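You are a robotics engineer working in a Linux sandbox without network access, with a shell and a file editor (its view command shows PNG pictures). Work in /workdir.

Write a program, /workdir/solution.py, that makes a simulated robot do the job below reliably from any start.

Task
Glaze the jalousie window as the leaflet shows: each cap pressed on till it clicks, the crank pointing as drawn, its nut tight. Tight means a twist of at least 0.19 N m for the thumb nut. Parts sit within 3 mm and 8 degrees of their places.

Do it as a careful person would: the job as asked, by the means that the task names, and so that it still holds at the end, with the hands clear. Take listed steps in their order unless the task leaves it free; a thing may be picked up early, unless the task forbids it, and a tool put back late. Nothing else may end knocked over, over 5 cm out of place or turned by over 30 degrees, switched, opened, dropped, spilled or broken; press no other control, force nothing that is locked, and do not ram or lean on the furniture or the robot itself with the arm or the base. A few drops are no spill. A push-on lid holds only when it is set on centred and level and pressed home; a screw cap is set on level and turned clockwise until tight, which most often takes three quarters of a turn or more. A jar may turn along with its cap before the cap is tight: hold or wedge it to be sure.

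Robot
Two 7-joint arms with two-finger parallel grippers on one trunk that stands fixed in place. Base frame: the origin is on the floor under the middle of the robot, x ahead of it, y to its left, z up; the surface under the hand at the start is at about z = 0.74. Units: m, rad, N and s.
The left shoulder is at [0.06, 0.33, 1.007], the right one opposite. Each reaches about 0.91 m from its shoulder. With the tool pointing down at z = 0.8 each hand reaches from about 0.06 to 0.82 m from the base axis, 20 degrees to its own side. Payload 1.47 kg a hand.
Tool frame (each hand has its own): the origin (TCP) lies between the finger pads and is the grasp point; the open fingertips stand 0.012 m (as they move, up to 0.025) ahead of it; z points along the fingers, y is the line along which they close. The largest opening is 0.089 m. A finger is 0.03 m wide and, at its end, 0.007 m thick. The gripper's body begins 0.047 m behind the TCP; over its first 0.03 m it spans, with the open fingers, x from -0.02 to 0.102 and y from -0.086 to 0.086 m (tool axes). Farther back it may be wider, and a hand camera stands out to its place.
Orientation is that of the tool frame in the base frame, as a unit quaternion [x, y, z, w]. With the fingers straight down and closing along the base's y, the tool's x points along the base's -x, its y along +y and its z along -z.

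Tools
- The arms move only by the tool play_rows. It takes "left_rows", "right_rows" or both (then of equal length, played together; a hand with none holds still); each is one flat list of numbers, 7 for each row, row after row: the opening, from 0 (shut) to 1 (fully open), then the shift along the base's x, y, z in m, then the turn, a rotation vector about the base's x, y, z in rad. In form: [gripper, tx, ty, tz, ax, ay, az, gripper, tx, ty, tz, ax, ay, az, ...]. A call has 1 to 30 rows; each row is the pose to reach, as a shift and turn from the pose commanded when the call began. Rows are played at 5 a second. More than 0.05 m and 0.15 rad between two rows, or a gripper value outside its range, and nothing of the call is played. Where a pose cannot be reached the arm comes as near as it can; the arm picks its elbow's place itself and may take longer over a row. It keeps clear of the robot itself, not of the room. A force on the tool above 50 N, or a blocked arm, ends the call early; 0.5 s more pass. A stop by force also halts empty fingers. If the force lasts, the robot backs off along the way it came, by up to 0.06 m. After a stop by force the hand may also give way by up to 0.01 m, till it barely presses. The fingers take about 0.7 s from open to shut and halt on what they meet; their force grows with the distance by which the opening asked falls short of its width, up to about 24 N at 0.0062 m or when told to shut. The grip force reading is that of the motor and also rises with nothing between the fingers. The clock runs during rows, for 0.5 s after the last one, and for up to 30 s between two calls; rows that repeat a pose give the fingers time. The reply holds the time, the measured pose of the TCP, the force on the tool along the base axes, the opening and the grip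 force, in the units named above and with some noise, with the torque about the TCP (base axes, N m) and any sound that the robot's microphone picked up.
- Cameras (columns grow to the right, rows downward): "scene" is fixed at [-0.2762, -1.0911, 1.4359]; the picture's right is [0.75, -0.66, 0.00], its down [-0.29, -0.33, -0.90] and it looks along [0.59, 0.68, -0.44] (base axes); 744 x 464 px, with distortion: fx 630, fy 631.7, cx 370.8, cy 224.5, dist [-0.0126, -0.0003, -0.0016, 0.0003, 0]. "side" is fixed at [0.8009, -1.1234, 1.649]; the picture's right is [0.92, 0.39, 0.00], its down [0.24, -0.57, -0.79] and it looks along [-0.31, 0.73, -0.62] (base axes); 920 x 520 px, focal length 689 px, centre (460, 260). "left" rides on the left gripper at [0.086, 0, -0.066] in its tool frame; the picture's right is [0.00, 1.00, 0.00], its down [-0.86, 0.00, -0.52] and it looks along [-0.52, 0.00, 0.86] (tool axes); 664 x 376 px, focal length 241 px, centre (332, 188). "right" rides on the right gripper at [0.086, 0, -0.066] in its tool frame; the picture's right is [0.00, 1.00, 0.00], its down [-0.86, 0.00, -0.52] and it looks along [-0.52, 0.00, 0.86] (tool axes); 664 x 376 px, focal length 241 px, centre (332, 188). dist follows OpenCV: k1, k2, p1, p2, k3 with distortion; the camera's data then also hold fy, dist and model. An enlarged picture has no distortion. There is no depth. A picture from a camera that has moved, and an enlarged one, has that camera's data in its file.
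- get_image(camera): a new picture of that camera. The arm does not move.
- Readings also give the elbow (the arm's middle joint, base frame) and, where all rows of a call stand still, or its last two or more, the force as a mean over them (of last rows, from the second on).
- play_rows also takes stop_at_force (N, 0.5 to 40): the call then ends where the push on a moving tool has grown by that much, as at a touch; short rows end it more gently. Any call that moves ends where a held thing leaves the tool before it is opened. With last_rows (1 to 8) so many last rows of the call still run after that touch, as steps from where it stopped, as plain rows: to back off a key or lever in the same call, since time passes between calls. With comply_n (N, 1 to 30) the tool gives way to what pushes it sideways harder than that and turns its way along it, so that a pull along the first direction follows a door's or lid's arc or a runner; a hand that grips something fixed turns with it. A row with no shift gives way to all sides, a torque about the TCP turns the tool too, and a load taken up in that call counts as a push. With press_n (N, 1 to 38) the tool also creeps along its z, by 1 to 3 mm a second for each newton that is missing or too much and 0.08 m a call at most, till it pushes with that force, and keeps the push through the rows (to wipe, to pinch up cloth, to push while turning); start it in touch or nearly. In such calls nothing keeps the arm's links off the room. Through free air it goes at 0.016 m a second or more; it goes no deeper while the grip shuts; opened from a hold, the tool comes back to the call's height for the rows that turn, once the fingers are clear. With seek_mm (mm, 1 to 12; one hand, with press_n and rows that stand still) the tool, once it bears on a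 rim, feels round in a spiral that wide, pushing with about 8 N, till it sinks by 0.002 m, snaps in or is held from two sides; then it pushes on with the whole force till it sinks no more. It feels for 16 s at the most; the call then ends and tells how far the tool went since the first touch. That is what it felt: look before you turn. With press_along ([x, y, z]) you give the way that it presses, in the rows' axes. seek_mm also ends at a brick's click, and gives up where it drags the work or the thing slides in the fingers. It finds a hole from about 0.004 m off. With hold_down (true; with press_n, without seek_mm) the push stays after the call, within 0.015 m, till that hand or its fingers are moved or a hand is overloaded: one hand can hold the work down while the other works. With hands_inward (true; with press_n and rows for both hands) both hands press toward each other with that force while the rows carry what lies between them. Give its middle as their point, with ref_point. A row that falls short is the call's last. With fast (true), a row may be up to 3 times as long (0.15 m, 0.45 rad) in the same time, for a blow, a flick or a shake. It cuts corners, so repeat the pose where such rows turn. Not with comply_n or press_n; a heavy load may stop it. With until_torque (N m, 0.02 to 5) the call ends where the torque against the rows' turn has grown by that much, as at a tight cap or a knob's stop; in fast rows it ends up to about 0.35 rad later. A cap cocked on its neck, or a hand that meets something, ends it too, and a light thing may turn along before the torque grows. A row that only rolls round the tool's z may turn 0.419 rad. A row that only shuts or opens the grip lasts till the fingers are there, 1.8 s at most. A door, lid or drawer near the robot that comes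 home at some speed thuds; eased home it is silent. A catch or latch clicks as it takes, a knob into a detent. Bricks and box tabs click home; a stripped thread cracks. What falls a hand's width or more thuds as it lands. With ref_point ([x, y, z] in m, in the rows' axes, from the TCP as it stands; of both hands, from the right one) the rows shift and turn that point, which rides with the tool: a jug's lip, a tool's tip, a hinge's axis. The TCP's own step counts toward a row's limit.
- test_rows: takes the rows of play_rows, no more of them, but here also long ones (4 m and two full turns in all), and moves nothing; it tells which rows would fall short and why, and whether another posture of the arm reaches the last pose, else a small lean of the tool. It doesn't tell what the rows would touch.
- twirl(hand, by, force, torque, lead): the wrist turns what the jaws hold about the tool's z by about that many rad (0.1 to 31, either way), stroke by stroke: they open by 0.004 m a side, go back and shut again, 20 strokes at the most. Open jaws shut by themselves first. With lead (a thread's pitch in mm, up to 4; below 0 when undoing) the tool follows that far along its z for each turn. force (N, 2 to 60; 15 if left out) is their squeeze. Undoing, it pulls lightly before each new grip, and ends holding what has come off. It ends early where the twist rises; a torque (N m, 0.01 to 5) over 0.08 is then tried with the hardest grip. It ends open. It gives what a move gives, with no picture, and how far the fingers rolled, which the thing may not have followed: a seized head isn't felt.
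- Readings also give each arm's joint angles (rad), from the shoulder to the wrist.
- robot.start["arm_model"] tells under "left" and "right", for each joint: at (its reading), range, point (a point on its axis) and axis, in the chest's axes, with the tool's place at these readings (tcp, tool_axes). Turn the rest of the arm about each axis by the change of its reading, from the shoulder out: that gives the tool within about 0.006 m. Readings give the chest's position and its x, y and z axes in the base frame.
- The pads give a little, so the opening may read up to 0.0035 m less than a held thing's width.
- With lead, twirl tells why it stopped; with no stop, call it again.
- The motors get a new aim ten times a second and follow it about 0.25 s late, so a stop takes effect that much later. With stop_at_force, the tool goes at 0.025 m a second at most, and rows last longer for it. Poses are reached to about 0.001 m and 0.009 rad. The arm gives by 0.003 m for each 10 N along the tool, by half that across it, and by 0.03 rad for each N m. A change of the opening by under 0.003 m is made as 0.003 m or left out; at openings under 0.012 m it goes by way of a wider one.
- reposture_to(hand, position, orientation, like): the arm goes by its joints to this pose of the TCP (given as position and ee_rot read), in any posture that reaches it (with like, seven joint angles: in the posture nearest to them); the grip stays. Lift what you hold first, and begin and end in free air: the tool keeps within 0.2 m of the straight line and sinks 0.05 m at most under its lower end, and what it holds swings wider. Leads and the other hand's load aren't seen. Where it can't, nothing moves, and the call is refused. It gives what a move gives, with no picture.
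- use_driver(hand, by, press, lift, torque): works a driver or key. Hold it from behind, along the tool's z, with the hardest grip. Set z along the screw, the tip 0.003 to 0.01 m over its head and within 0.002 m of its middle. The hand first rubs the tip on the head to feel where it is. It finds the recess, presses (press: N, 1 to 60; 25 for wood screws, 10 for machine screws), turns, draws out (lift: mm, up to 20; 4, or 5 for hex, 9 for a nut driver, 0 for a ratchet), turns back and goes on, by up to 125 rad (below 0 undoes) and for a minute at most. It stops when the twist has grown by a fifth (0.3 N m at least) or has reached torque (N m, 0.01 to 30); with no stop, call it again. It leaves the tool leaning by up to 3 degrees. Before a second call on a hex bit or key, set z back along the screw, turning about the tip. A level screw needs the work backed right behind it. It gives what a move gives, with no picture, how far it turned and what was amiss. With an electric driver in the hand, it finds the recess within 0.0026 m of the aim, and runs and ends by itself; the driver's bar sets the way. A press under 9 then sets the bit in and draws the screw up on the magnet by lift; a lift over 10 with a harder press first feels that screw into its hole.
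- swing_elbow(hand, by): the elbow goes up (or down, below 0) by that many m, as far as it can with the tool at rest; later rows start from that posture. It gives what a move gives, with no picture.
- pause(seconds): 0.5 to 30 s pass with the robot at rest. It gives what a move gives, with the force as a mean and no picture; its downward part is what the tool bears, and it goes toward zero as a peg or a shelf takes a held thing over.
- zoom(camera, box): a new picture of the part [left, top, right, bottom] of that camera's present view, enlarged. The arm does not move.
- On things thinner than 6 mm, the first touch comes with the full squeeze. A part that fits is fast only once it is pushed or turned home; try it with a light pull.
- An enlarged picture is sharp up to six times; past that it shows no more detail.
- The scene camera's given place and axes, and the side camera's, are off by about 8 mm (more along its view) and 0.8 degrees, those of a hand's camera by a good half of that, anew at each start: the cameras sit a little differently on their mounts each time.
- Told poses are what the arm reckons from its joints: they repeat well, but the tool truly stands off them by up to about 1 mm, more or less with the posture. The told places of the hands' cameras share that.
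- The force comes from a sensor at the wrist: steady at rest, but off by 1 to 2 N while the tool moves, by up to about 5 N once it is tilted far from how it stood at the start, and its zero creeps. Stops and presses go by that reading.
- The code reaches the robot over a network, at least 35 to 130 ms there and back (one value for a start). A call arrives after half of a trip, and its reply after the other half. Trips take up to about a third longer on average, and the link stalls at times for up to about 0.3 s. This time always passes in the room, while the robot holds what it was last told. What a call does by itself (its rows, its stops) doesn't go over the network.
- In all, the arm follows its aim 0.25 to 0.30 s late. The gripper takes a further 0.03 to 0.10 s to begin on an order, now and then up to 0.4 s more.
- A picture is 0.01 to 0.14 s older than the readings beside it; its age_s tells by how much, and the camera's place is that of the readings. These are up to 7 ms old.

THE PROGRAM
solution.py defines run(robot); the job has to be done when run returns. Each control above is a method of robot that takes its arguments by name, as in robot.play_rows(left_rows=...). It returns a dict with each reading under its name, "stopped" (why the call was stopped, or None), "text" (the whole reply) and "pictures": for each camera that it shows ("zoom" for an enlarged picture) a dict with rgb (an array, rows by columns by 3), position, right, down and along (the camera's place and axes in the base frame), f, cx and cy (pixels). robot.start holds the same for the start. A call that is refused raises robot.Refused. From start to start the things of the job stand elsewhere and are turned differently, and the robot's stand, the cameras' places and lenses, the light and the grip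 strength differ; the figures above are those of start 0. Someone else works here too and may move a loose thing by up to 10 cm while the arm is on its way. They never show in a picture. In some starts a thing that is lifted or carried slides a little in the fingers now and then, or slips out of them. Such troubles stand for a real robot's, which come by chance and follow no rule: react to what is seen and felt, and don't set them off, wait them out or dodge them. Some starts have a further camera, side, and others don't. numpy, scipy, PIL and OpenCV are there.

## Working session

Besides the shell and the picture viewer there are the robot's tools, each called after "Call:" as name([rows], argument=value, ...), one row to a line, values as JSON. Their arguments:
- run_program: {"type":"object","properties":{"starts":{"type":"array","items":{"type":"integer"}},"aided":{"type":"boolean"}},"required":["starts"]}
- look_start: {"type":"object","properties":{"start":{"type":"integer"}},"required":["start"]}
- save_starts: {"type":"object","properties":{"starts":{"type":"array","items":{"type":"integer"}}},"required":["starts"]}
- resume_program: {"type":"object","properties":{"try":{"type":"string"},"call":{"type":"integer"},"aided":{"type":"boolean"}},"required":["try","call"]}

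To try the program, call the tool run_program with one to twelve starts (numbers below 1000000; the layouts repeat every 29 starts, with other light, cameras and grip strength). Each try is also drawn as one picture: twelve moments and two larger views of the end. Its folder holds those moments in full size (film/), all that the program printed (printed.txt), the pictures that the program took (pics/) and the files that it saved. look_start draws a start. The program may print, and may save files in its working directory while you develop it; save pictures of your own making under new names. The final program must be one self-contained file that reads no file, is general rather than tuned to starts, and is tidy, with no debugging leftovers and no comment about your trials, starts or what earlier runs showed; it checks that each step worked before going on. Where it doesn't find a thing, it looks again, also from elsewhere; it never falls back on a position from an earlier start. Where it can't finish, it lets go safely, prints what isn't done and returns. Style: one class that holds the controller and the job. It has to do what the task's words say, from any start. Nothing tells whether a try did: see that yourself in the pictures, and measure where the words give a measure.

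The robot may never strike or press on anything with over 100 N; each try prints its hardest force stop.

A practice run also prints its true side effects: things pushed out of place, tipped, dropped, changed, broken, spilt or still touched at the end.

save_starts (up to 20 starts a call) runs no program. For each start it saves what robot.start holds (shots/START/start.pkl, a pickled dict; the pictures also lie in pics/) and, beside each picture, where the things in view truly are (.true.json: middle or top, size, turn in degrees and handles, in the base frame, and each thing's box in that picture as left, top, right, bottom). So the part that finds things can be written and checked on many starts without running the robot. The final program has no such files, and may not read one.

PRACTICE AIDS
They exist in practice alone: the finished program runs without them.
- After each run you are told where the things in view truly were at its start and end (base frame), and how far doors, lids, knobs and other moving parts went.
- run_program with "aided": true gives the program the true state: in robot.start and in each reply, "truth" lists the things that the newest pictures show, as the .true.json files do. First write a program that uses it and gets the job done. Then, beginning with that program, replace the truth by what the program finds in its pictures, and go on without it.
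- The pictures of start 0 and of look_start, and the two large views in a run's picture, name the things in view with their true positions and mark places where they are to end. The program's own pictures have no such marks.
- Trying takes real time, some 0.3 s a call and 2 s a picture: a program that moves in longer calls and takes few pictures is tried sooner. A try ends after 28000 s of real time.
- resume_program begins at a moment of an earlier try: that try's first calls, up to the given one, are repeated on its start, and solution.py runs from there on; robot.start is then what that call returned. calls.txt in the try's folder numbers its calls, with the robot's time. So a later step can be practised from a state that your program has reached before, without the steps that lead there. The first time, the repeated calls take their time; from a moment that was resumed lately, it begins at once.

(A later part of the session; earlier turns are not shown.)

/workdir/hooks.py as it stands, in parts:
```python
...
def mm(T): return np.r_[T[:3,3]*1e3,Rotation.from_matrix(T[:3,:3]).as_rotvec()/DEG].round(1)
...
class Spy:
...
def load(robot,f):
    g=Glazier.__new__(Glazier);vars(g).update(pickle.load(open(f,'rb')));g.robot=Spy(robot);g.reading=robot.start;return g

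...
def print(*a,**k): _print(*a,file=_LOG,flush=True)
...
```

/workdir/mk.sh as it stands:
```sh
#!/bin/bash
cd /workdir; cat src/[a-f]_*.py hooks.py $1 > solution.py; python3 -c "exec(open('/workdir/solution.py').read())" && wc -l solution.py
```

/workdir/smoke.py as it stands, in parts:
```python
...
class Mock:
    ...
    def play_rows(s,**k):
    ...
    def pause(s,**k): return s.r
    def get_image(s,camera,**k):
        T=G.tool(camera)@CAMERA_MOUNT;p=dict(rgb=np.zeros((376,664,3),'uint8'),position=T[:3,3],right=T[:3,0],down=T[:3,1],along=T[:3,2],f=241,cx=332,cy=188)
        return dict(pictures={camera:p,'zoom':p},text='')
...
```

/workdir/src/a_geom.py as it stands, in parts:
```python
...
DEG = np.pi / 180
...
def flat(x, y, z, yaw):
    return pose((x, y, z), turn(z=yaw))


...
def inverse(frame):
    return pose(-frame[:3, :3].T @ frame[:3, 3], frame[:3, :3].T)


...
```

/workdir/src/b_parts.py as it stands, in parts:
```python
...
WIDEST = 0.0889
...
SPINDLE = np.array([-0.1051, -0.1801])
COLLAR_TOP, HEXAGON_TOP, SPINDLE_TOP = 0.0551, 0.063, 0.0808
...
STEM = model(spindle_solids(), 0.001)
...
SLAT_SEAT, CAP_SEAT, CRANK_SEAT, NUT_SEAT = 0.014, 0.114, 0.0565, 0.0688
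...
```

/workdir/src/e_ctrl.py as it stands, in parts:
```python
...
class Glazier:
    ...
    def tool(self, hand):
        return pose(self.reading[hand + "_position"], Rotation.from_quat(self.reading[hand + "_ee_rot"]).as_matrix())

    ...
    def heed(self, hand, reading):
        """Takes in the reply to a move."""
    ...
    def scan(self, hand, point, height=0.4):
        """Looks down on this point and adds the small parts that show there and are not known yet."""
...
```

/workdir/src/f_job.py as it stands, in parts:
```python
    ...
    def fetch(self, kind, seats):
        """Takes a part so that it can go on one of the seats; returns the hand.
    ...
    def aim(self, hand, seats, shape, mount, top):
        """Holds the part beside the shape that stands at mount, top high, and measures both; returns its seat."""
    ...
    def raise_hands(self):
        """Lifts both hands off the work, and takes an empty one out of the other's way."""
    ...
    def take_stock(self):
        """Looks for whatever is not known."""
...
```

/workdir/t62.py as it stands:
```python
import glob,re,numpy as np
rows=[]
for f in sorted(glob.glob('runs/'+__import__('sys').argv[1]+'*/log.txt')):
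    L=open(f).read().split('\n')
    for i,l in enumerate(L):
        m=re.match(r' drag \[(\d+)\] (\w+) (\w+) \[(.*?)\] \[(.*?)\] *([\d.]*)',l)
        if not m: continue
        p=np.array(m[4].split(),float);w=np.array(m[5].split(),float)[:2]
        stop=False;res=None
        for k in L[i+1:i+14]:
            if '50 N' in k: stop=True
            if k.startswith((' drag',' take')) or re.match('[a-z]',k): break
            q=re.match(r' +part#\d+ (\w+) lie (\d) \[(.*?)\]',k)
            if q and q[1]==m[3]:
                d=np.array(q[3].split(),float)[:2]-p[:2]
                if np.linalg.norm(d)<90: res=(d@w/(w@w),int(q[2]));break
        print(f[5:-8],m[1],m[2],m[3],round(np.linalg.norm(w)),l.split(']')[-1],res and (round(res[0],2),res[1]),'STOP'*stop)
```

```bash
cd /workdir; ./sm 063 | cut -c1-200; python3 t62.py 063 | sed 's/np.float64//; s/[()]//g; s/063_start//' | paste - - ; grep -n -B12 -A6 "left the tool" runs/063_start45/log.txt | tail -60 | cut -c1-220
```

```text
### 063_start102  == the_thumb_nut: call 577 t=920 real=1285
The window is glazed.
### 063_start117  == the_thumb_nut: call 578 t=842 real=1271
clearing the frame: a cap is no longer where it lay
The window is glazed.
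### 063_start122  == the_thumb_nut: call 572 t=838 real=1179
far cap 2: a cap is no longer where it lay
The window is glazed.
### 063_start148  == the_thumb_nut: call 636 t=950 real=1379
 [62] t=89.4 play_rows {'fast': True} STOP stopped in row 5 (right hand): the held thing left the tool ['heard: thud']
clearing the frame: the crank slipped from the fingers
near cap 2: a cap is no longer where it lay
The window is glazed.
### 063_start156  == the_thumb_nut: call 580 t=840 real=1196
the crank: a crank is no longer where it lay
The window is glazed.
### 063_start23  == the_thumb_nut: call 569 t=798 real=1115
The window is glazed.
### 063_start45  == the_thumb_nut: call 816 t=1153 real=1458
clearing the frame: a cap is no longer where it lay
 [446] t=666.8 play_rows {'fast': True} STOP stopped in row 10 (right hand): the held thing left the tool ['heard: thud']
the crank: the crank slipped from the fingers
 [524] t=802.5 play_rows {'fast': True} STOP stopped in row 10 (right hand): the held thing left the tool ['heard: thud']
the thumb nut: the nut slipped from the fingers
 [527] t=805.2 play_rows {'fast': True} ['heard: thud']
the thumb nut: no part that is needed is in sight and in reach
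the thumb nut: no part that is needed is in sight and in reach
the thumb nut: no part that is needed is in sight and in reach
the thumb nut: no part that is needed is in sight and in reach
the thumb nut: no part that is needed is in sight and in reach
the thumb nut: no part that is needed is in sight and in reach
the thumb nut: no part that is needed is in sight and in reach
Not done: the thumb nut
### 063_start48  == the_thumb_nut: call 553 t=806 real=1141
The window is glazed.
### 063_start50  == the_thumb_nut: call 552 t=806 real=1136
slat 2: the slat does not go into the clips
The window is glazed.
### 063_start52  == the_thumb_nut: call 635 t=943 real=1327
 [468] t=687.6 play_rows {'fast': True} STOP stopped in row 7 (right hand): the held thing left the tool ['heard: thud']
near cap 4: the cap slipped from the fingers
The window is glazed.
### 063_start69  == the_thumb_nut: call 586 t=854 real=1241
The window is glazed.
### 063_start73  == the_thumb_nut: call 636 t=974 real=1309
The window is glazed.
102 110 right cap 55  0.77 lag 1.9 wedge 0.13 0.92, 0 	102 142 right cap 30  2.16 lag 1.8 wedge 0.4 0.97, 0 
102 156 right cap 15  1.87 lag 0.9 wedge 0.2 0.18, 0 	102 169 right cap 15  2.41 lag 4.6 wedge -0.01 0.85, 0 
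102 180 right cap 30  1.87 lag 7.1 wedge 0.23 0.98, 0 	117 131 right cap 55  0.7 lag 5.7 wedge 0.03 0.37, 0 
117 144 right cap 55  0.6 lag 4.6 wedge -0.02 0.28, 1 	117 159 left cap 55  0.1 lag 4.6 wedge -0.02 0.48, 1 
122 119 right cap 55  0.95 lag 5.3 wedge 0.03 0.33, 0 	148 158 left cap 55  0.5 lag 5.0 wedge -0.0 0.52, 1 
148 196 right cap 55  0.6 lag 9.4 wedge 0.04 0.97, 0 	156 100 right cap 55  0.0 lag 9.3 wedge 0.0 0.68, 0 
156 131 right cap 30  0.85 lag 9.6 wedge 0.08 0.99, 0 	156 163 right cap 55  0.1 lag 8.3 wedge 0.05 0.9, 0 
156 425 right cap 55  0.25 lag 8.5 wedge 0.0 0.82, 0 	23 118 right cap 30  0.0 lag 9.9 wedge 0.0 1.01, 0 
23 148 left cap 55  0.56 lag 8.9 wedge 0.0 0.78, 0 	45 131 right cap 55  0.25 lag 8.2 wedge 0.0 0.84, 0 
48 98 left cap 30  0.5 lag 8.4 wedge -0.0 0.98, 0 	48 129 left cap 55  0.5 lag 6.7 wedge -0.0 0.85, 0 
50 114 left cap 55  0.56 lag 5.9 wedge -0.0 0.74, 0 	52 121 left cap 30  0.0 lag 9.0 wedge 0.0 0.98, 0 
52 157 left cap 55  0.5 lag 0.6 wedge -0.0 0.4, 0 	52 172 left cap 30  0.0 lag 9.8 wedge -0.0 0.98, 0 
69 101 right cap 55  0.0 lag 9.3 wedge 0.0 0.86, 0 	69 130 right cap 55  0.1 lag 9.4 wedge 0.07 0.88, 0 
69 143 right cap 30  0.85 lag 9.6 wedge 0.08 0.95, 0 	69 425 right cap 55  0.25 lag 8.3 wedge -0.0 0.86, 0 
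73 110 right cap 55  0.77 lag 1.9 wedge 0.13 0.93, 0 	73 142 right cap 30  2.16 lag 1.8 wedge 0.4 1.0, 0 
73 157 right cap 15  1.87 lag 0.9 wedge 0.2 0.59, 0 	73 170 right cap 15  2.41 lag 4.4 wedge -0.25 0.52, 0 
73 182 right cap 15  2.02 lag 0.1 wedge 0.15 0.33, 0 	73 194 right cap 15  2.02 lag 0.2 wedge 0.16 0.33, 0 
73 205 right cap 30  1.79 lag 0.7 wedge 0.38 0.95, 0 	
468- take [415] ready cap lie 0 skew 0 floor 4 at [ 499.8 -375.2   89.9] right cost 0.2 pitch 20 slide 0 w 20 open 34 head -90
469-   fit#394 [418] fit_lying m0.64 n92 d [-0.1  0.4  0.1 -0.  -0.   0.8]
470-   lifted t= 637.8 20.0 27.6 [0.0, 0.3, 0.1]
471-   fit#395 [426] sight_frame m0.26 n336 d [ 0.5 -0.8 -0.2 -0.1 -0.1 -0.1]
472-   fit#396 [427] aim m0.27 n171 d [-0.5  0.1  0.  -0.  -0.   0. ]
473-   [431] t=648.1 play_rows {'stop_at_force': 3} STOP stopped in row 12 (right hand): the force on the tool changed by as much as was asked; the commanded pose now lies on the row's line, as far along as the tool got 
474-   [431] lower to -4.0 f3 -> 2.1 [ 0.  -0.3  2.1  0.  -0.  -0.1] [0.2, -0.1, 0.8] STOP
475-   [432] t=650.5 play_rows {'press_n': 16, 'seek_mm': 3, 'press_along': [0, 0, -1]} STOP stopped in row 8 (right hand): it sank and bears again, or is held from two sides; the commanded pose is now the measured one [
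476-== near_cap_4: call 435 t=652 real=977
477- take [435] ready crank lie 0 skew 10 floor 2 at [ 782.9 -481.    95.5] right cost 2.2 pitch 30 slide 0 w 24 open 45 head -75
478-   fit#397 [438] fit_lying m0.36 n190 d [ 0.4 -0.9 -0.1 -0.   0.  -0.1]
479-   lifted t= 664.1 24.0 28.2 [0.0, 0.1, -0.4]
480:   [446] t=666.8 play_rows {'fast': True} STOP stopped in row 10 (right hand): the held thing left the tool; the commanded pose is now the measured one ['heard: thud']
481-the crank: the crank slipped from the fingers
482-   fit#398 [451] sight_frame m0.28 n573 d [ 1.1 -0.9  0.3  0.  -0.  -0. ]
483-   part#399 crank lie 1 [ 706.  -479.5  751.5] yaw 136 7.3s
484-   part#400 nut lie 0 [ 453.3 -449.7  739.5] yaw -0 1.5s
485- take [453] any crank lie 1 skew 0 floor 4 at [ 706.  -479.5  103.8] right cost 3.1 pitch 20 slide 0 w 12 open 26 head -44
486-   fit#401 [456] fit_lying m0.42 n140 d [ 0.6  0.4 -0.  -0.  -0.   0.1]
--
500- take [492] ready crank lie 0 skew 0 floor 2 at [ 442.7 -347.5    6.7] right cost 0.5 pitch 10 slide 0 w 24 open 38 head 7
501-   fit#407 [495] fit_lying m0.47 n171 d [-0.8  0.4  0.3  0.   0.   0.2]
502-   lifted t= 767.2 24.4 27.5 [-0.1, -0.3, -0.5]
503-   fit#408 [504] sight_frame m0.33 n168 d [-0.5  0.4 -1.2 -0.   0.  -0. ]
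504-   fit#409 [505] aim m0.31 n201 d [-0.2  0.4  0.  -0.  -0.  -0. ]
505-   [509] t=778.7 play_rows {'stop_at_force': 3} STOP stopped in row 19 (right hand): the force on the tool changed by as much as was asked; the commanded pose now lies on the row's line, as far along as the tool got 
506-   [509] lower to -4.0 f3 -> 11.1 [ 0.2  0.2 11.1  0.  -0.2  0.2] [-0.1, -1.3, 0.0] STOP
507-   [510] t=786.2 play_rows {'press_n': 10, 'seek_mm': 3, 'press_along': [0, 0, -1]} STOP stopped in row 8 (right hand): it sank and bears again, or is held from two sides; the commanded pose is now the measured one [
508-== the_crank: call 513 t=788 real=1143
509- take [513] ready nut lie 0 skew 0 floor 4 at [ 453.3 -449.7   -0.3] right cost 0.0 pitch 0 slide 0 w 25 open 39 head -15
510-   fit#410 [516] fit_lying m0.43 n104 d [ 0.9  0.8  0.1  0.   0.  -7.1]
511-   lifted t= 799.8 24.8 27.9 [0.1, -0.2, -0.1]
512:   [524] t=802.5 play_rows {'fast': True} STOP stopped in row 10 (right hand): the held thing left the tool; the commanded pose is now the measured one ['heard: thud']
513-the thumb nut: the nut slipped from the fingers
514-   [527] t=805.2 play_rows {'fast': True}   ['heard: thud']
515-   fit#411 [529] sight_frame m0.28 n564 d [-0.5 -0.9 -1.9 -0.  -0.  -0.1]
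516-   fit#412 [532] sight_frame m0.45 n260 d [ 0.2  0.3 -0.  -0.   0.  -0. ]
517-   fit#413 [535] sight_frame m0.36 n540 d [ 0.  -0.6 -0.9 -0.  -0.  -0. ]
518-   fit#414 [538] sight_frame m0.33 n376 d [-0.7  0.3  0.7 -0.  -0.  -0. ]
```

```bash
cd /workdir; for d in runs/0{3[0-9],40,4[2-4],4[89],5[0-6],63}_*; do [ -f $d/log.txt ] || continue; s=$(grep -E "^[a-z].*slipped" $d/log.txt | sed 's/.*: the \([a-z]*\) slipped.*/\1/' | tr '\n' ','); [ -n "$s" ] && echo "$(basename $d) $s $(grep -E '^(The window|Not done)' $d/log.txt | cut -c1-40)"; done | paste - - ; ls -d runs/0{3[0-9],40,4[2-4],4[89],5[0-6],63}_* 2>/dev/null | wc -l; ls runs/063_start45/film
```

```text
030_start39 cap,crank, The window is glazed.	030_start41 nut, Not done: the thumb nut
030_start43 slat, Not done: slat 2, slat 3, slat 4, far ca	034_start40 cap, Not done: far cap 1, far cap 2, far cap 
036_start29 cap,cap, The window is glazed.	036_start31 cap, The window is glazed.
036_start32 crank, The window is glazed.	036_start33 cap, The window is glazed.
040_start58 cap,nut, Not done: the thumb nut	040_start59 cap,crank, Not done: the crank, the thumb nut
040_start60 cap,nut, Not done: the thumb nut	040_start61 cap,nut, Not done: the thumb nut
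040_start63 cap,cap,cap,cap, Not done: near cap 4, the crank, the thu	040_start66 cap,nut, The window is glazed.
040_start69 cap,crank, Not done: the crank, the thumb nut	040_start71 cap,nut, Not done: the thumb nut
042_start7 crank,crank, 	043_start58 cap, Not done: near cap 4, the crank, the thu
043_start59 cap,crank, The window is glazed.	043_start60 cap, Not done: near cap 4, the crank, the thu
043_start61 cap, Not done: the crank, the thumb nut	043_start62 cap,nut, The window is glazed.
043_start64 cap,crank, The window is glazed.	043_start69 cap,crank, The window is glazed.
043_start71 cap, Not done: near cap 4, the crank, the thu	044_start88 crank,crank, The window is glazed.
044_start97 cap,slat, Not done: slat 4, far cap 1, far cap 2, 	044_start98 cap,crank, The window is glazed.
048_start118 slat, The window is glazed.	048_start120 crank, The window is glazed.
048_start128 cap,crank, The window is glazed.	049_start123 crank, The window is glazed.
049_start149 nut,slat, Not done: slat 2, slat 3, slat 4, far ca	049_start156 cap, The window is glazed.
052_start153 crank,crank, The window is glazed.	056_start46 slat,crank, The window is glazed.
056_start52 cap, The window is glazed.	063_start148 crank, The window is glazed.
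063_start45 crank,nut, Not done: the thumb nut	063_start52 cap, The window is glazed.
143
00_0s.png
01_43s.png
02_82s.png
03_141s.png
04_201s.png
05_280s.png
06_387s.png
07_533s.png
08_696s.png
09_866s.png
10_1012s.png
11_1157s.png
```

```bash
cd /workdir; cat inject.py; cat full.py; grep -n "travel_level\|carries_slat" src/*.py
```

```text
import random
INJ=Record(rng=None,carry=0,drops=set(),armed=False)
_take2=Glazier.take
def take(s,plan,ready=False):
    _take2(s,plan,ready)
    if ready:
        INJ.carry+=1;INJ.armed=INJ.carry in INJ.drops or plan.part.kind in INJ.drops;INJ.drops.discard(plan.part.kind)
Glazier.take=take
_play=Glazier.play
def play(s,hand,poses,**o):
    if INJ.armed and hand in s.load and o.get('fast') and len(poses)>5:
        INJ.armed=False;k=INJ.rng.randint(len(poses)//2,len(poses)-1)
        rows=np.reshape(s.rows(hand,poses[:k+1])[hand+'_rows'],(-1,7));rows[max(0,k-2):,0]=(s.load[hand].width+.012)/WIDEST
        s.reading=s.robot.play_rows(**{hand+'_rows':rows.ravel().tolist()},**o)
        r=dict(s.robot.play_rows(**{hand+'_rows':[0.]*7}));r['stopped']='the held thing left the tool'
        print('INJECT drop',s.load[hand].kind,'at',mm(inverse(s.frame)@s.tool(hand))[:3]);return s.heed(hand,r)
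    return _play(s,hand,poses,**o)
Glazier.play=play
_aim=Glazier.aim
def aim(s,hand,*a):
    seat=_aim(s,hand,*a)
    if s.load[hand].kind=='crank' and INJ.skew: print('INJECT skew',INJ.skew);seat=seat@flat(0,0,0,INJ.skew*DEG);INJ.skew=0
    return seat
Glazier.aim=aim
@guarded
def run(robot):
    INJ.rng=r=random.Random(str(robot.start['right_joint angles'])+str(robot.start['pictures']['scene']['rgb'][:5,:5].tolist()))
    INJ.drops={r.randint(1,8),r.choice(['crank','nut'])};INJ.skew=r.choice([-5,5,4,0]);print('INJECT plan',INJ.drops,INJ.skew)
    Glazier(Spy(robot)).glaze()
_scan9=Glazier.scan
def scan(s,*a,**k):
    if s.reading['t']>1500: raise SystemError('too long')
    return _scan9(s,*a,**k)
Glazier.scan=scan
@guarded
def run(robot):
    Glazier(Spy(robot)).glaze()
src/e_ctrl.py:50:    def carries_slat(self, hand):
src/e_ctrl.py:158:    def travel_level(self, hand):
src/e_ctrl.py:159:        return self.table + TRAVEL_HEIGHT + 0.08 * self.carries_slat(hand)
src/e_ctrl.py:164:        for level in self.travel_level(hand) + np.arange(5) * 0.04:
src/e_ctrl.py:175:            self.move(hand, *self.route(hand, pose((0.61, y, z), axes)), brisk=not self.carries_slat(hand))
src/e_ctrl.py:177:            if self.tool(hand)[2, 3] < self.travel_level(hand) - 0.005:
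src/e_ctrl.py:190:        self.move(hand, *self.route(hand, goal), brisk=not self.carries_slat(hand))
src/f_job.py:247:        origin, rise = self.load[hand].origin, 0.04 + 0.07 * self.carries_slat(hand)
src/f_job.py:372:        if not self.carries_slat("left"):
src/f_job.py:598:            height = self.travel_level(hand) - self.tool(hand)[2, 3]
```

```bash
cd /workdir; cp -r src old/src_063; cat > p_nut.py <<'E'
import random
INJ=Record(rng=None,armed=False,low=False)
_play=Glazier.play
def play(s,hand,poses,**o):
    if INJ.armed and hand in s.load and len(poses)>3:
        INJ.armed=False;k=INJ.rng.randint(2,len(poses)-1)
        rows=np.reshape(s.rows(hand,poses[:k+2])[hand+'_rows'],(-1,7));rows[max(0,k-1):,0]=(s.load[hand].width+.012)/WIDEST
        s.reading=s.robot.play_rows(**{hand+'_rows':rows.ravel().tolist()},**o)
        r=dict(s.robot.pause(seconds=3));r['stopped']='the held thing left the tool'
        INJ.at=s.tool(hand)[:3,3];print('INJECT drop',k,len(poses),'at',mm(inverse(s.frame)@s.tool(hand))[:3]);return s.heed(hand,r)
    return _play(s,hand,poses,**o)
Glazier.play=play
_tl=Glazier.travel_level
Glazier.travel_level=lambda s,h:_tl(s,h)-.1*(INJ.low and INJ.armed and h in s.load)
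@guarded
def run(robot):
    INJ.rng=random.Random(str(robot.start['right_joint angles']));INJ.low=LOW
    g=Glazier(Spy(robot));g.take_stock()
    seats = [g.frame @ flat(*SPINDLE, NUT_SEAT, k * 30 * DEG) for k in range(12)]
    for n in range(5):
        try:
            hand=g.fetch('nut',seats);INJ.armed=True
            g.aim(hand,seats,STEM,g.frame,SPINDLE_TOP);print('no drop');break
        except Slip:
            t=[t for c in('scene',hand) for t in robot.get_image(camera=c).get('truth') or [] if 'nut' in t['name']]
            print('RESULT',t and (round(np.linalg.norm(np.array(t[0]['centre'])[:2]-INJ.at[:2]),3),t[0]['centre'],t[0]['tilt']))
            if not t or t[0]['centre'][2]<.7: break
            g.raise_hands();g.scan(hand,np.array(t[0]['centre']))
        except Trouble as e: print('trouble',e);break
E
(cat p_nut.py; echo "LOW=False") > p_nutA.py; (cat p_nut.py; echo "LOW=True") > p_nutB.py; ./mk.sh p_nutA.py
```

```text
1967 solution.py
```

Call:
run_program(starts=[45,0,2,5,9,11], aided=true)

```text
start 45: the program ran to its end; ended at 99 s after 66 calls; force stops 0; side effects: jl nut on the floor; picture: runs/064_start45/film.png
truly, at the start (base frame, m): green slat middle [0.52, 0.3, 0.798], turned -82.0 degrees; green slat middle [0.531, 0.221, 0.798], turned -82.0 degrees; frosted slat middle [0.514, 0.34, 0.798], turned -82.0 degrees; frosted slat middle [0.526, 0.261, 0.798], turned -82.0 degrees; window crank middle [0.781, -0.451, 0.757], turned 95.0 degrees; clip cap middle [0.442, -0.386, 0.748], turned 43.0 degrees; clip cap middle [0.499, -0.124, 0.748], turned 177.0 degrees; clip cap middle [0.571, -0.013, 0.748], turned -110.0 degrees; clip cap middle [0.619, -0.334, 0.748], turned 148.0 degrees; clip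 cap middle [0.723, -0.364, 0.748], turned 3.0 degrees; clip cap middle [0.44, -0.182, 0.748], turned 44.0 degrees; clip cap middle [0.559, -0.389, 0.748], turned -8.0 degrees; clip cap middle [0.535, -0.214, 0.748], turned 173.0 degrees; thumb nut middle [0.455, -0.449, 0.747], turned 120.0 degrees; slat holder middle [0.523, 0.28, 0.76], turned -82.0 degrees
truly, at the end (base frame, m): green slat middle [0.52, 0.3, 0.798], turned -82.0 degrees; green slat middle [0.531, 0.221, 0.798], turned -82.0 degrees; frosted slat middle [0.514, 0.34, 0.798], turned -82.0 degrees; frosted slat middle [0.526, 0.261, 0.798], turned -82.0 degrees; window crank middle [0.781, -0.451, 0.757], turned 95.0 degrees; clip cap middle [0.442, -0.386, 0.748], turned 43.0 degrees; clip cap middle [0.499, -0.124, 0.748], turned 177.0 degrees; clip cap middle [0.571, -0.013, 0.748], turned -110.0 degrees; clip cap middle [0.619, -0.334, 0.748], turned 148.0 degrees; clip cap middle [0.723, -0.364, 0.748], turned 3.0 degrees; clip cap middle [0.44, -0.182, 0.748], turned 44.0 degrees; clip cap middle [0.559, -0.389, 0.748], turned -8.0 degrees; clip cap middle [0.535, -0.214, 0.748], turned 173.0 degrees; thumb nut middle [-0.152, -0.365, 0.007], turned 128.0 degrees; slat holder middle [0.523, 0.28, 0.76], turned -82.0 degrees
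real 160

start 0: the program ran to its end; ended at 112 s after 86 calls; force stops 0; side effects: jl nut is still touched; picture: runs/064_start0/film.png
truly, at the start (base frame, m): green slat middle [0.49, 0.353, 0.798], turned -105.0 degrees; green slat middle [0.47, 0.276, 0.798], turned -105.0 degrees; frosted slat middle [0.501, 0.392, 0.798], turned -105.0 degrees; frosted slat middle [0.48, 0.315, 0.798], turned -105.0 degrees; window crank middle [0.346, -0.29, 0.757], turned -8.0 degrees; clip cap middle [0.43, -0.058, 0.748], turned -169.0 degrees; clip cap middle [0.469, 0.018, 0.748], turned 69.0 degrees; clip cap middle [0.664, -0.385, 0.748], turned 147.0 degrees; clip cap middle [0.573, -0.29, 0.748], turned 19.0 degrees; clip cap middle [0.378, -0.396, 0.748], turned -85.0 degrees; clip cap middle [0.525, -0.263, 0.748], turned -26.0 degrees; clip cap middle [0.518, -0.022, 0.748], turned -7.0 degrees; clip cap middle [0.642, -0.029, 0.748], turned -114.0 degrees; thumb nut middle [0.545, -0.528, 0.747], turned -17.0 degrees; slat holder middle [0.485, 0.334, 0.76], turned -105.0 degrees
truly, at the end (base frame, m): green slat middle [0.49, 0.353, 0.798], turned -105.0 degrees; green slat middle [0.47, 0.276, 0.798], turned -105.0 degrees; frosted slat middle [0.501, 0.392, 0.798], turned -105.0 degrees; frosted slat middle [0.48, 0.315, 0.798], turned -105.0 degrees; window crank middle [0.346, -0.29, 0.757], turned -8.0 degrees; clip cap middle [0.43, -0.058, 0.748], turned -169.0 degrees; clip cap middle [0.469, 0.018, 0.748], turned 69.0 degrees; clip cap middle [0.664, -0.385, 0.748], turned 147.0 degrees; clip cap middle [0.573, -0.29, 0.748], turned 19.0 degrees; clip cap middle [0.378, -0.396, 0.748], turned -85.0 degrees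; clip cap middle [0.525, -0.263, 0.748], turned -26.0 degrees; clip cap middle [0.518, -0.022, 0.748], turned -7.0 degrees; clip cap middle [0.642, -0.029, 0.748], turned -114.0 degrees; thumb nut middle [0.027, -0.089, 0.152], turned 17.0 degrees; slat holder middle [0.485, 0.334, 0.76], turned -105.0 degrees
real 162

start 2: the program ran to its end; ended at 135 s after 114 calls; force stops 0; side effects: jl nut on the floor; picture: runs/064_start2/film.png
truly, at the start (base frame, m): green slat middle [0.427, 0.565, 0.798], turned -77.0 degrees; green slat middle [0.444, 0.487, 0.798], turned -77.0 degrees; frosted slat middle [0.418, 0.604, 0.798], turned -77.0 degrees; frosted slat middle [0.435, 0.526, 0.798], turned -77.0 degrees; window crank middle [0.52, 0.115, 0.757], turned -124.0 degrees; clip cap middle [0.411, 0.031, 0.748], turned -140.0 degrees; clip cap middle [0.673, -0.326, 0.748], turned 95.0 degrees; clip cap middle [0.462, -0.128, 0.748], turned -104.0 degrees; clip cap middle [0.3, 0.0, 0.748], turned 101.0 degrees; clip cap middle [0.322, -0.272, 0.748], turned 56.0 degrees; clip cap middle [0.576, -0.328, 0.748], turned -94.0 degrees; clip cap middle [0.517, 0.034, 0.748], turned -66.0 degrees; clip cap middle [0.399, -0.107, 0.748], turned -116.0 degrees; thumb nut middle [0.622, -0.06, 0.747], turned 12.0 degrees; slat holder middle [0.431, 0.546, 0.76], turned -77.0 degrees
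truly, at the end (base frame, m): green slat middle [0.427, 0.565, 0.798], turned -77.0 degrees; green slat middle [0.444, 0.487, 0.798], turned -77.0 degrees; frosted slat middle [0.418, 0.604, 0.798], turned -77.0 degrees; frosted slat middle [0.435, 0.526, 0.798], turned -77.0 degrees; window crank middle [0.52, 0.115, 0.757], turned -124.0 degrees; clip cap middle [0.411, 0.031, 0.748], turned -140.0 degrees; clip cap middle [0.673, -0.326, 0.748], turned 95.0 degrees; clip cap middle [0.462, -0.128, 0.748], turned -104.0 degrees; clip cap middle [0.3, 0.0, 0.748], turned 101.0 degrees; clip cap middle [0.322, -0.272, 0.748], turned 56.0 degrees; clip cap middle [0.576, -0.328, 0.748], turned -94.0 degrees; clip cap middle [0.517, 0.034, 0.748], turned -66.0 degrees; clip cap middle [0.399, -0.107, 0.748], turned -116.0 degrees; thumb nut middle [-0.493, -0.841, 0.013], turned 50.0 degrees; slat holder middle [0.431, 0.546, 0.76], turned -77.0 degrees
real 186

start 5: the program ran to its end; ended at 110 s after 84 calls; force stops 0; side effects: jl nut on the floor; picture: runs/064_start5/film.png
truly, at the start (base frame, m): green slat middle [0.554, 0.463, 0.798], turned -85.0 degrees; green slat middle [0.561, 0.383, 0.798], turned -85.0 degrees; frosted slat middle [0.551, 0.503, 0.798], turned -85.0 degrees; frosted slat middle [0.558, 0.423, 0.798], turned -85.0 degrees; window crank middle [0.718, -0.195, 0.757], turned -82.0 degrees; clip cap middle [0.495, 0.136, 0.748], turned -17.0 degrees; clip cap middle [0.478, -0.476, 0.748], turned -44.0 degrees; clip cap middle [0.726, -0.317, 0.748], turned 13.0 degrees; clip cap middle [0.493, -0.088, 0.748], turned 110.0 degrees; clip cap middle [0.451, -0.302, 0.748], turned 72.0 degrees; clip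 cap middle [0.598, -0.123, 0.748], turned 25.0 degrees; clip cap middle [0.46, -0.029, 0.748], turned 73.0 degrees; clip cap middle [0.771, -0.257, 0.748], turned -66.0 degrees; thumb nut middle [0.585, -0.247, 0.747], turned -56.0 degrees
truly, at the end (base frame, m): green slat middle [0.554, 0.463, 0.798], turned -85.0 degrees; green slat middle [0.561, 0.383, 0.798], turned -85.0 degrees; frosted slat middle [0.551, 0.503, 0.798], turned -85.0 degrees; frosted slat middle [0.558, 0.423, 0.798], turned -85.0 degrees; window crank middle [0.718, -0.195, 0.757], turned -82.0 degrees; clip cap middle [0.495, 0.136, 0.748], turned -17.0 degrees; clip cap middle [0.478, -0.476, 0.748], turned -44.0 degrees; clip cap middle [0.726, -0.317, 0.748], turned 13.0 degrees; clip cap middle [0.493, -0.088, 0.748], turned 110.0 degrees; clip cap middle [0.451, -0.302, 0.748], turned 72.0 degrees; clip cap middle [0.598, -0.123, 0.748], turned 25.0 degrees; clip cap middle [0.46, -0.029, 0.748], turned 73.0 degrees; clip cap middle [0.771, -0.257, 0.748], turned -66.0 degrees; thumb nut middle [0.9, -0.594, 0.013], turned 152.0 degrees; slat holder middle [0.556, 0.443, 0.76], turned -85.0 degrees
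real 170

start 9: the program ran to its end; ended at 161 s after 113 calls; force stops 0; side effects: none; picture: runs/064_start9/film.png
truly, at the start (base frame, m): green slat middle [0.6, 0.304, 0.798], turned -98.0 degrees; green slat middle [0.589, 0.225, 0.798], turned -98.0 degrees; frosted slat middle [0.605, 0.344, 0.798], turned -98.0 degrees; frosted slat middle [0.595, 0.264, 0.798], turned -98.0 degrees; window crank middle [0.731, -0.314, 0.757], turned -75.0 degrees; clip cap middle [0.425, -0.36, 0.748], turned 148.0 degrees; clip cap middle [0.572, -0.318, 0.748], turned -27.0 degrees; clip cap middle [0.476, -0.371, 0.748], turned -167.0 degrees; clip cap middle [0.674, -0.371, 0.748], turned 140.0 degrees; clip cap middle [0.821, -0.39, 0.748], turned -14.0 degrees; clip cap middle [0.669, -0.436, 0.748], turned -108.0 degrees; clip cap middle [0.397, -0.293, 0.748], turned 74.0 degrees; clip cap middle [0.589, -0.432, 0.748], turned 91.0 degrees; thumb nut middle [0.589, -0.239, 0.747], turned -17.0 degrees; slat holder middle [0.597, 0.284, 0.76], turned -98.0 degrees
truly, at the end (base frame, m): green slat middle [0.6, 0.304, 0.798], turned -98.0 degrees; green slat middle [0.589, 0.225, 0.798], turned -98.0 degrees; frosted slat middle [0.605, 0.344, 0.798], turned -98.0 degrees; frosted slat middle [0.595, 0.264, 0.798], turned -98.0 degrees; window crank middle [0.732, -0.313, 0.757], turned -73.0 degrees; clip cap middle [0.425, -0.36, 0.748], turned 148.0 degrees; clip cap middle [0.572, -0.318, 0.748], turned -27.0 degrees; clip cap middle [0.476, -0.371, 0.748], turned -167.0 degrees; clip cap middle [0.673, -0.37, 0.748], turned 139.0 degrees; clip cap middle [0.821, -0.39, 0.748], turned -14.0 degrees; clip cap middle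 [0.669, -0.436, 0.748], turned -108.0 degrees; clip cap middle [0.397, -0.293, 0.748], turned 74.0 degrees; clip cap middle [0.589, -0.432, 0.748], turned 91.0 degrees; thumb nut middle [0.644, -0.318, 0.747], turned -90.0 degrees; leaflet middle [0.929, 0.0, 0.873], turned -92.0 degrees
real 220

start 11: the program ran to its end; ended at 107 s after 75 calls; force stops 0; side effects: jl nut on the floor; picture: runs/064_start11/film.png
truly, at the start (base frame, m): green slat middle [0.735, 0.32, 0.798], turned -64.0 degrees; green slat middle [0.771, 0.248, 0.798], turned -64.0 degrees; frosted slat middle [0.717, 0.355, 0.798], turned -64.0 degrees; frosted slat middle [0.753, 0.284, 0.798], turned -64.0 degrees; window crank middle [0.568, -0.039, 0.757], turned 50.0 degrees; clip cap middle [0.723, -0.354, 0.748], turned -137.0 degrees; clip cap middle [0.643, -0.093, 0.748], turned -113.0 degrees; clip cap middle [0.484, -0.298, 0.748], turned 179.0 degrees; clip cap middle [0.773, -0.243, 0.748], turned -110.0 degrees; clip cap middle [0.811, -0.102, 0.748], turned -21.0 degrees; clip cap middle [0.664, -0.587, 0.748], turned 180.0 degrees; clip cap middle [0.693, -0.226, 0.748], turned -163.0 degrees; clip cap middle [0.641, -0.291, 0.748], turned 78.0 degrees; thumb nut middle [0.49, -0.513, 0.747], turned 95.0 degrees
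truly, at the end (base frame, m): green slat middle [0.735, 0.32, 0.798], turned -64.0 degrees; green slat middle [0.771, 0.248, 0.798], turned -64.0 degrees; frosted slat middle [0.717, 0.355, 0.798], turned -64.0 degrees; frosted slat middle [0.753, 0.284, 0.798], turned -64.0 degrees; window crank middle [0.568, -0.039, 0.757], turned 50.0 degrees; clip cap middle [0.723, -0.354, 0.748], turned -137.0 degrees; clip cap middle [0.643, -0.093, 0.748], turned -113.0 degrees; clip cap middle [0.484, -0.298, 0.748], turned 179.0 degrees; clip cap middle [0.773, -0.243, 0.748], turned -110.0 degrees; clip cap middle [0.811, -0.102, 0.748], turned -21.0 degrees; clip cap middle [0.664, -0.587, 0.748], turned 180.0 degrees; clip cap middle [0.693, -0.226, 0.748], turned -163.0 degrees; clip cap middle [0.641, -0.291, 0.748], turned 78.0 degrees; thumb nut middle [1.079, 0.14, 0.013], turned 178.0 degrees
real 178
```

```bash
cd /workdir; ./mk.sh p_nutB.py
```

```text
1967 solution.py
```

Call:
run_program(starts=[45,0,2,5,9,11], aided=true)

```text
start 45: the program ran to its end; ended at 123 s after 86 calls; force stops 0; side effects: jl nut is still touched; picture: runs/065_start45/film.png
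truly, at the start (base frame, m): green slat middle [0.52, 0.3, 0.798], turned -82.0 degrees; green slat middle [0.531, 0.221, 0.798], turned -82.0 degrees; frosted slat middle [0.514, 0.34, 0.798], turned -82.0 degrees; frosted slat middle [0.526, 0.261, 0.798], turned -82.0 degrees; window crank middle [0.781, -0.451, 0.757], turned 95.0 degrees; clip cap middle [0.442, -0.386, 0.748], turned 43.0 degrees; clip cap middle [0.499, -0.124, 0.748], turned 177.0 degrees; clip cap middle [0.571, -0.013, 0.748], turned -110.0 degrees; clip cap middle [0.619, -0.334, 0.748], turned 148.0 degrees; clip cap middle [0.723, -0.364, 0.748], turned 3.0 degrees; clip cap middle [0.44, -0.182, 0.748], turned 44.0 degrees; clip cap middle [0.559, -0.389, 0.748], turned -8.0 degrees; clip cap middle [0.535, -0.214, 0.748], turned 173.0 degrees; thumb nut middle [0.455, -0.449, 0.747], turned 120.0 degrees; slat holder middle [0.523, 0.28, 0.76], turned -82.0 degrees
truly, at the end (base frame, m): green slat middle [0.52, 0.3, 0.798], turned -82.0 degrees; green slat middle [0.531, 0.221, 0.798], turned -82.0 degrees; frosted slat middle [0.514, 0.34, 0.798], turned -82.0 degrees; frosted slat middle [0.526, 0.261, 0.798], turned -82.0 degrees; window crank middle [0.781, -0.451, 0.757], turned 95.0 degrees; clip cap middle [0.442, -0.386, 0.748], turned 43.0 degrees; clip cap middle [0.499, -0.124, 0.748], turned 177.0 degrees; clip cap middle [0.571, -0.013, 0.748], turned -110.0 degrees; clip cap middle [0.619, -0.334, 0.748], turned 148.0 degrees; clip cap middle [0.723, -0.364, 0.748], turned 3.0 degrees; clip cap middle [0.44, -0.182, 0.748], turned 44.0 degrees; clip cap middle [0.559, -0.389, 0.748], turned -8.0 degrees; clip cap middle [0.535, -0.214, 0.748], turned 173.0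 degrees; thumb nut middle [0.41, -0.261, 0.84], turned 106.0 degrees; slat holder middle [0.523, 0.28, 0.76], turned -82.0 degrees
real 193

start 0: the program ran to its end; ended at 355 s after 257 calls; force stops 0; side effects: none; picture: runs/065_start0/film.png
truly, at the start (base frame, m): green slat middle [0.49, 0.353, 0.798], turned -105.0 degrees; green slat middle [0.47, 0.276, 0.798], turned -105.0 degrees; frosted slat middle [0.501, 0.392, 0.798], turned -105.0 degrees; frosted slat middle [0.48, 0.315, 0.798], turned -105.0 degrees; window crank middle [0.346, -0.29, 0.757], turned -8.0 degrees; clip cap middle [0.43, -0.058, 0.748], turned -169.0 degrees; clip cap middle [0.469, 0.018, 0.748], turned 69.0 degrees; clip cap middle [0.664, -0.385, 0.748], turned 147.0 degrees; clip cap middle [0.573, -0.29, 0.748], turned 19.0 degrees; clip cap middle [0.378, -0.396, 0.748], turned -85.0 degrees; clip cap middle [0.525, -0.263, 0.748], turned -26.0 degrees; clip cap middle [0.518, -0.022, 0.748], turned -7.0 degrees; clip cap middle [0.642, -0.029, 0.748], turned -114.0 degrees; thumb nut middle [0.545, -0.528, 0.747], turned -17.0 degrees; slat holder middle [0.485, 0.334, 0.76], turned -105.0 degrees
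truly, at the end (base frame, m): green slat middle [0.49, 0.353, 0.798], turned -105.0 degrees; green slat middle [0.47, 0.276, 0.798], turned -105.0 degrees; frosted slat middle [0.501, 0.392, 0.798], turned -105.0 degrees; frosted slat middle [0.48, 0.315, 0.798], turned -105.0 degrees; window crank middle [0.346, -0.29, 0.757], turned -9.0 degrees; clip cap middle [0.43, -0.058, 0.748], turned -169.0 degrees; clip cap middle [0.469, 0.018, 0.748], turned 69.0 degrees; clip cap middle [0.664, -0.385, 0.748], turned 147.0 degrees; clip cap middle [0.573, -0.29, 0.748], turned 19.0 degrees; clip cap middle [0.378, -0.396, 0.748], turned -85.0 degrees; clip cap middle [0.525, -0.263, 0.748], turned -26.0 degrees; clip cap middle [0.518, -0.022, 0.748], turned -7.0 degrees; clip cap middle [0.642, -0.029, 0.748], turned -114.0 degrees; thumb nut middle [0.429, -0.276, 0.747], turned 117.0 degrees; slat holder middle [0.485, 0.334, 0.76], turned -105.0 degrees
real 412

start 2: the program ran to its end; ended at 322 s after 239 calls; force stops 0; side effects: none; picture: runs/065_start2/film.png
truly, at the start (base frame, m): green slat middle [0.427, 0.565, 0.798], turned -77.0 degrees; green slat middle [0.444, 0.487, 0.798], turned -77.0 degrees; frosted slat middle [0.418, 0.604, 0.798], turned -77.0 degrees; frosted slat middle [0.435, 0.526, 0.798], turned -77.0 degrees; window crank middle [0.52, 0.115, 0.757], turned -124.0 degrees; clip cap middle [0.411, 0.031, 0.748], turned -140.0 degrees; clip cap middle [0.673, -0.326, 0.748], turned 95.0 degrees; clip cap middle [0.462, -0.128, 0.748], turned -104.0 degrees; clip cap middle [0.3, 0.0, 0.748], turned 101.0 degrees; clip cap middle [0.322, -0.272, 0.748], turned 56.0 degrees; clip cap middle [0.576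, -0.328, 0.748], turned -94.0 degrees; clip cap middle [0.517, 0.034, 0.748], turned -66.0 degrees; clip cap middle [0.399, -0.107, 0.748], turned -116.0 degrees; thumb nut middle [0.622, -0.06, 0.747], turned 12.0 degrees; slat holder middle [0.431, 0.546, 0.76], turned -77.0 degrees
truly, at the end (base frame, m): green slat middle [0.427, 0.565, 0.798], turned -77.0 degrees; green slat middle [0.444, 0.487, 0.798], turned -77.0 degrees; frosted slat middle [0.418, 0.604, 0.798], turned -77.0 degrees; frosted slat middle [0.435, 0.526, 0.798], turned -77.0 degrees; window crank middle [0.52, 0.115, 0.757], turned -124.0 degrees; clip cap middle [0.411, 0.031, 0.748], turned -140.0 degrees; clip cap middle [0.673, -0.326, 0.748], turned 95.0 degrees; clip cap middle [0.462, -0.128, 0.748], turned -104.0 degrees; clip cap middle [0.3, 0.0, 0.748], turned 101.0 degrees; clip cap middle [0.322, -0.272, 0.748], turned 56.0 degrees; clip cap middle [0.576, -0.328, 0.748], turned -94.0 degrees; clip cap middle [0.517, 0.034, 0.748], turned -66.0 degrees; clip cap middle [0.399, -0.107, 0.748], turned -116.0 degrees; thumb nut middle [0.447, -0.063, 0.747], turned -76.0 degrees; slat holder middle [0.431, 0.546, 0.76], turned -77.0 degrees
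real 356

start 5: the program ran to its end; ended at 74 s after 53 calls; force stops 0; side effects: none; picture: runs/065_start5/film.png
truly, at the start (base frame, m): green slat middle [0.554, 0.463, 0.798], turned -85.0 degrees; green slat middle [0.561, 0.383, 0.798], turned -85.0 degrees; frosted slat middle [0.551, 0.503, 0.798], turned -85.0 degrees; frosted slat middle [0.558, 0.423, 0.798], turned -85.0 degrees; window crank middle [0.718, -0.195, 0.757], turned -82.0 degrees; clip cap middle [0.495, 0.136, 0.748], turned -17.0 degrees; clip cap middle [0.478, -0.476, 0.748], turned -44.0 degrees; clip cap middle [0.726, -0.317, 0.748], turned 13.0 degrees; clip cap middle [0.493, -0.088, 0.748], turned 110.0 degrees; clip cap middle [0.451, -0.302, 0.748], turned 72.0 degrees; clip cap middle [0.598, -0.123, 0.748], turned 25.0 degrees; clip cap middle [0.46, -0.029, 0.748], turned 73.0 degrees; clip cap middle [0.771, -0.257, 0.748], turned -66.0 degrees; thumb nut middle [0.585, -0.247, 0.747], turned -56.0 degrees
truly, at the end (base frame, m): green slat middle [0.554, 0.463, 0.798], turned -85.0 degrees; green slat middle [0.561, 0.383, 0.798], turned -85.0 degrees; frosted slat middle [0.551, 0.503, 0.798], turned -85.0 degrees; frosted slat middle [0.558, 0.423, 0.798], turned -85.0 degrees; window crank middle [0.718, -0.195, 0.757], turned -82.0 degrees; clip cap middle [0.495, 0.136, 0.748], turned -17.0 degrees; clip cap middle [0.478, -0.476, 0.748], turned -44.0 degrees; clip cap middle [0.726, -0.317, 0.748], turned 13.0 degrees; clip cap middle [0.493, -0.088, 0.748], turned 110.0 degrees; clip cap middle [0.451, -0.302, 0.748], turned 72.0 degrees; clip cap middle [0.598, -0.123, 0.748], turned 25.0 degrees; clip cap middle [0.46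, -0.029, 0.748], turned 73.0 degrees; clip cap middle [0.771, -0.257, 0.748], turned -66.0 degrees; thumb nut middle [0.532, -0.207, 0.747], turned -60.0 degrees; slat holder middle [0.556, 0.443, 0.76], turned -85.0 degrees; leaflet middle [0.904, 0.02, 0.873], turned -88.0 degrees
real 136

start 9: the program ran to its end; ended at 266 s after 199 calls; force stops 0; side effects: jl cap6 on the floor; picture: runs/065_start9/film.png
truly, at the start (base frame, m): green slat middle [0.6, 0.304, 0.798], turned -98.0 degrees; green slat middle [0.589, 0.225, 0.798], turned -98.0 degrees; frosted slat middle [0.605, 0.344, 0.798], turned -98.0 degrees; frosted slat middle [0.595, 0.264, 0.798], turned -98.0 degrees; window crank middle [0.731, -0.314, 0.757], turned -75.0 degrees; clip cap middle [0.425, -0.36, 0.748], turned 148.0 degrees; clip cap middle [0.572, -0.318, 0.748], turned -27.0 degrees; clip cap middle [0.476, -0.371, 0.748], turned -167.0 degrees; clip cap middle [0.674, -0.371, 0.748], turned 140.0 degrees; clip cap middle [0.821, -0.39, 0.748], turned -14.0 degrees; clip cap middle [0.669, -0.436, 0.748], turned -108.0 degrees; clip cap middle [0.397, -0.293, 0.748], turned 74.0 degrees; clip cap middle [0.589, -0.432, 0.748], turned 91.0 degrees; thumb nut middle [0.589, -0.239, 0.747], turned -17.0 degrees; slat holder middle [0.597, 0.284, 0.76], turned -98.0 degrees
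truly, at the end (base frame, m): green slat middle [0.6, 0.304, 0.798], turned -98.0 degrees; green slat middle [0.589, 0.225, 0.798], turned -98.0 degrees; frosted slat middle [0.605, 0.344, 0.798], turned -98.0 degrees; frosted slat middle [0.595, 0.264, 0.798], turned -98.0 degrees; window crank middle [0.731, -0.314, 0.757], turned -75.0 degrees; clip cap middle [0.425, -0.36, 0.748], turned 148.0 degrees; clip cap middle [0.572, -0.318, 0.748], turned -27.0 degrees; clip cap middle [0.476, -0.371, 0.748], turned -167.0 degrees; clip cap middle [0.674, -0.371, 0.748], turned 140.0 degrees; clip cap middle [0.821, -0.39, 0.748], turned -14.0 degrees; clip cap middle [0.669, -0.436, 0.748], turned -108.0 degrees; clip cap middle [0.477, -0.327, 0.008], turned -75.0 degrees; clip cap middle [0.589, -0.432, 0.748], turned 91.0 degrees; thumb nut middle [0.402, -0.288, 0.747], turned 82.0 degrees
real 300

start 11: the program ran to its end; ended at 384 s after 275 calls; force stops 0; side effects: none; picture: runs/065_start11/film.png
truly, at the start (base frame, m): green slat middle [0.735, 0.32, 0.798], turned -64.0 degrees; green slat middle [0.771, 0.248, 0.798], turned -64.0 degrees; frosted slat middle [0.717, 0.355, 0.798], turned -64.0 degrees; frosted slat middle [0.753, 0.284, 0.798], turned -64.0 degrees; window crank middle [0.568, -0.039, 0.757], turned 50.0 degrees; clip cap middle [0.723, -0.354, 0.748], turned -137.0 degrees; clip cap middle [0.643, -0.093, 0.748], turned -113.0 degrees; clip cap middle [0.484, -0.298, 0.748], turned 179.0 degrees; clip cap middle [0.773, -0.243, 0.748], turned -110.0 degrees; clip cap middle [0.811, -0.102, 0.748], turned -21.0 degrees; clip cap middle [0.664, -0.587, 0.748], turned 180.0 degrees; clip cap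 middle [0.693, -0.226, 0.748], turned -163.0 degrees; clip cap middle [0.641, -0.291, 0.748], turned 78.0 degrees; thumb nut middle [0.49, -0.513, 0.747], turned 95.0 degrees
truly, at the end (base frame, m): green slat middle [0.735, 0.32, 0.798], turned -64.0 degrees; green slat middle [0.771, 0.248, 0.798], turned -64.0 degrees; frosted slat middle [0.717, 0.355, 0.798], turned -64.0 degrees; frosted slat middle [0.753, 0.284, 0.798], turned -64.0 degrees; window crank middle [0.568, -0.039, 0.757], turned 50.0 degrees; clip cap middle [0.723, -0.354, 0.748], turned -137.0 degrees; clip cap middle [0.643, -0.093, 0.748], turned -113.0 degrees; clip cap middle [0.484, -0.298, 0.748], turned 179.0 degrees; clip cap middle [0.773, -0.243, 0.748], turned -110.0 degrees; clip cap middle [0.811, -0.102, 0.748], turned -21.0 degrees; clip cap middle [0.664, -0.587, 0.748], turned 180.0 degrees; clip cap middle [0.693, -0.226, 0.748], turned -163.0 degrees; clip cap middle [0.641, -0.291, 0.748], turned 78.0 degrees; thumb nut middle [0.546, -0.343, 0.747], turned -79.0 degrees
real 449
```

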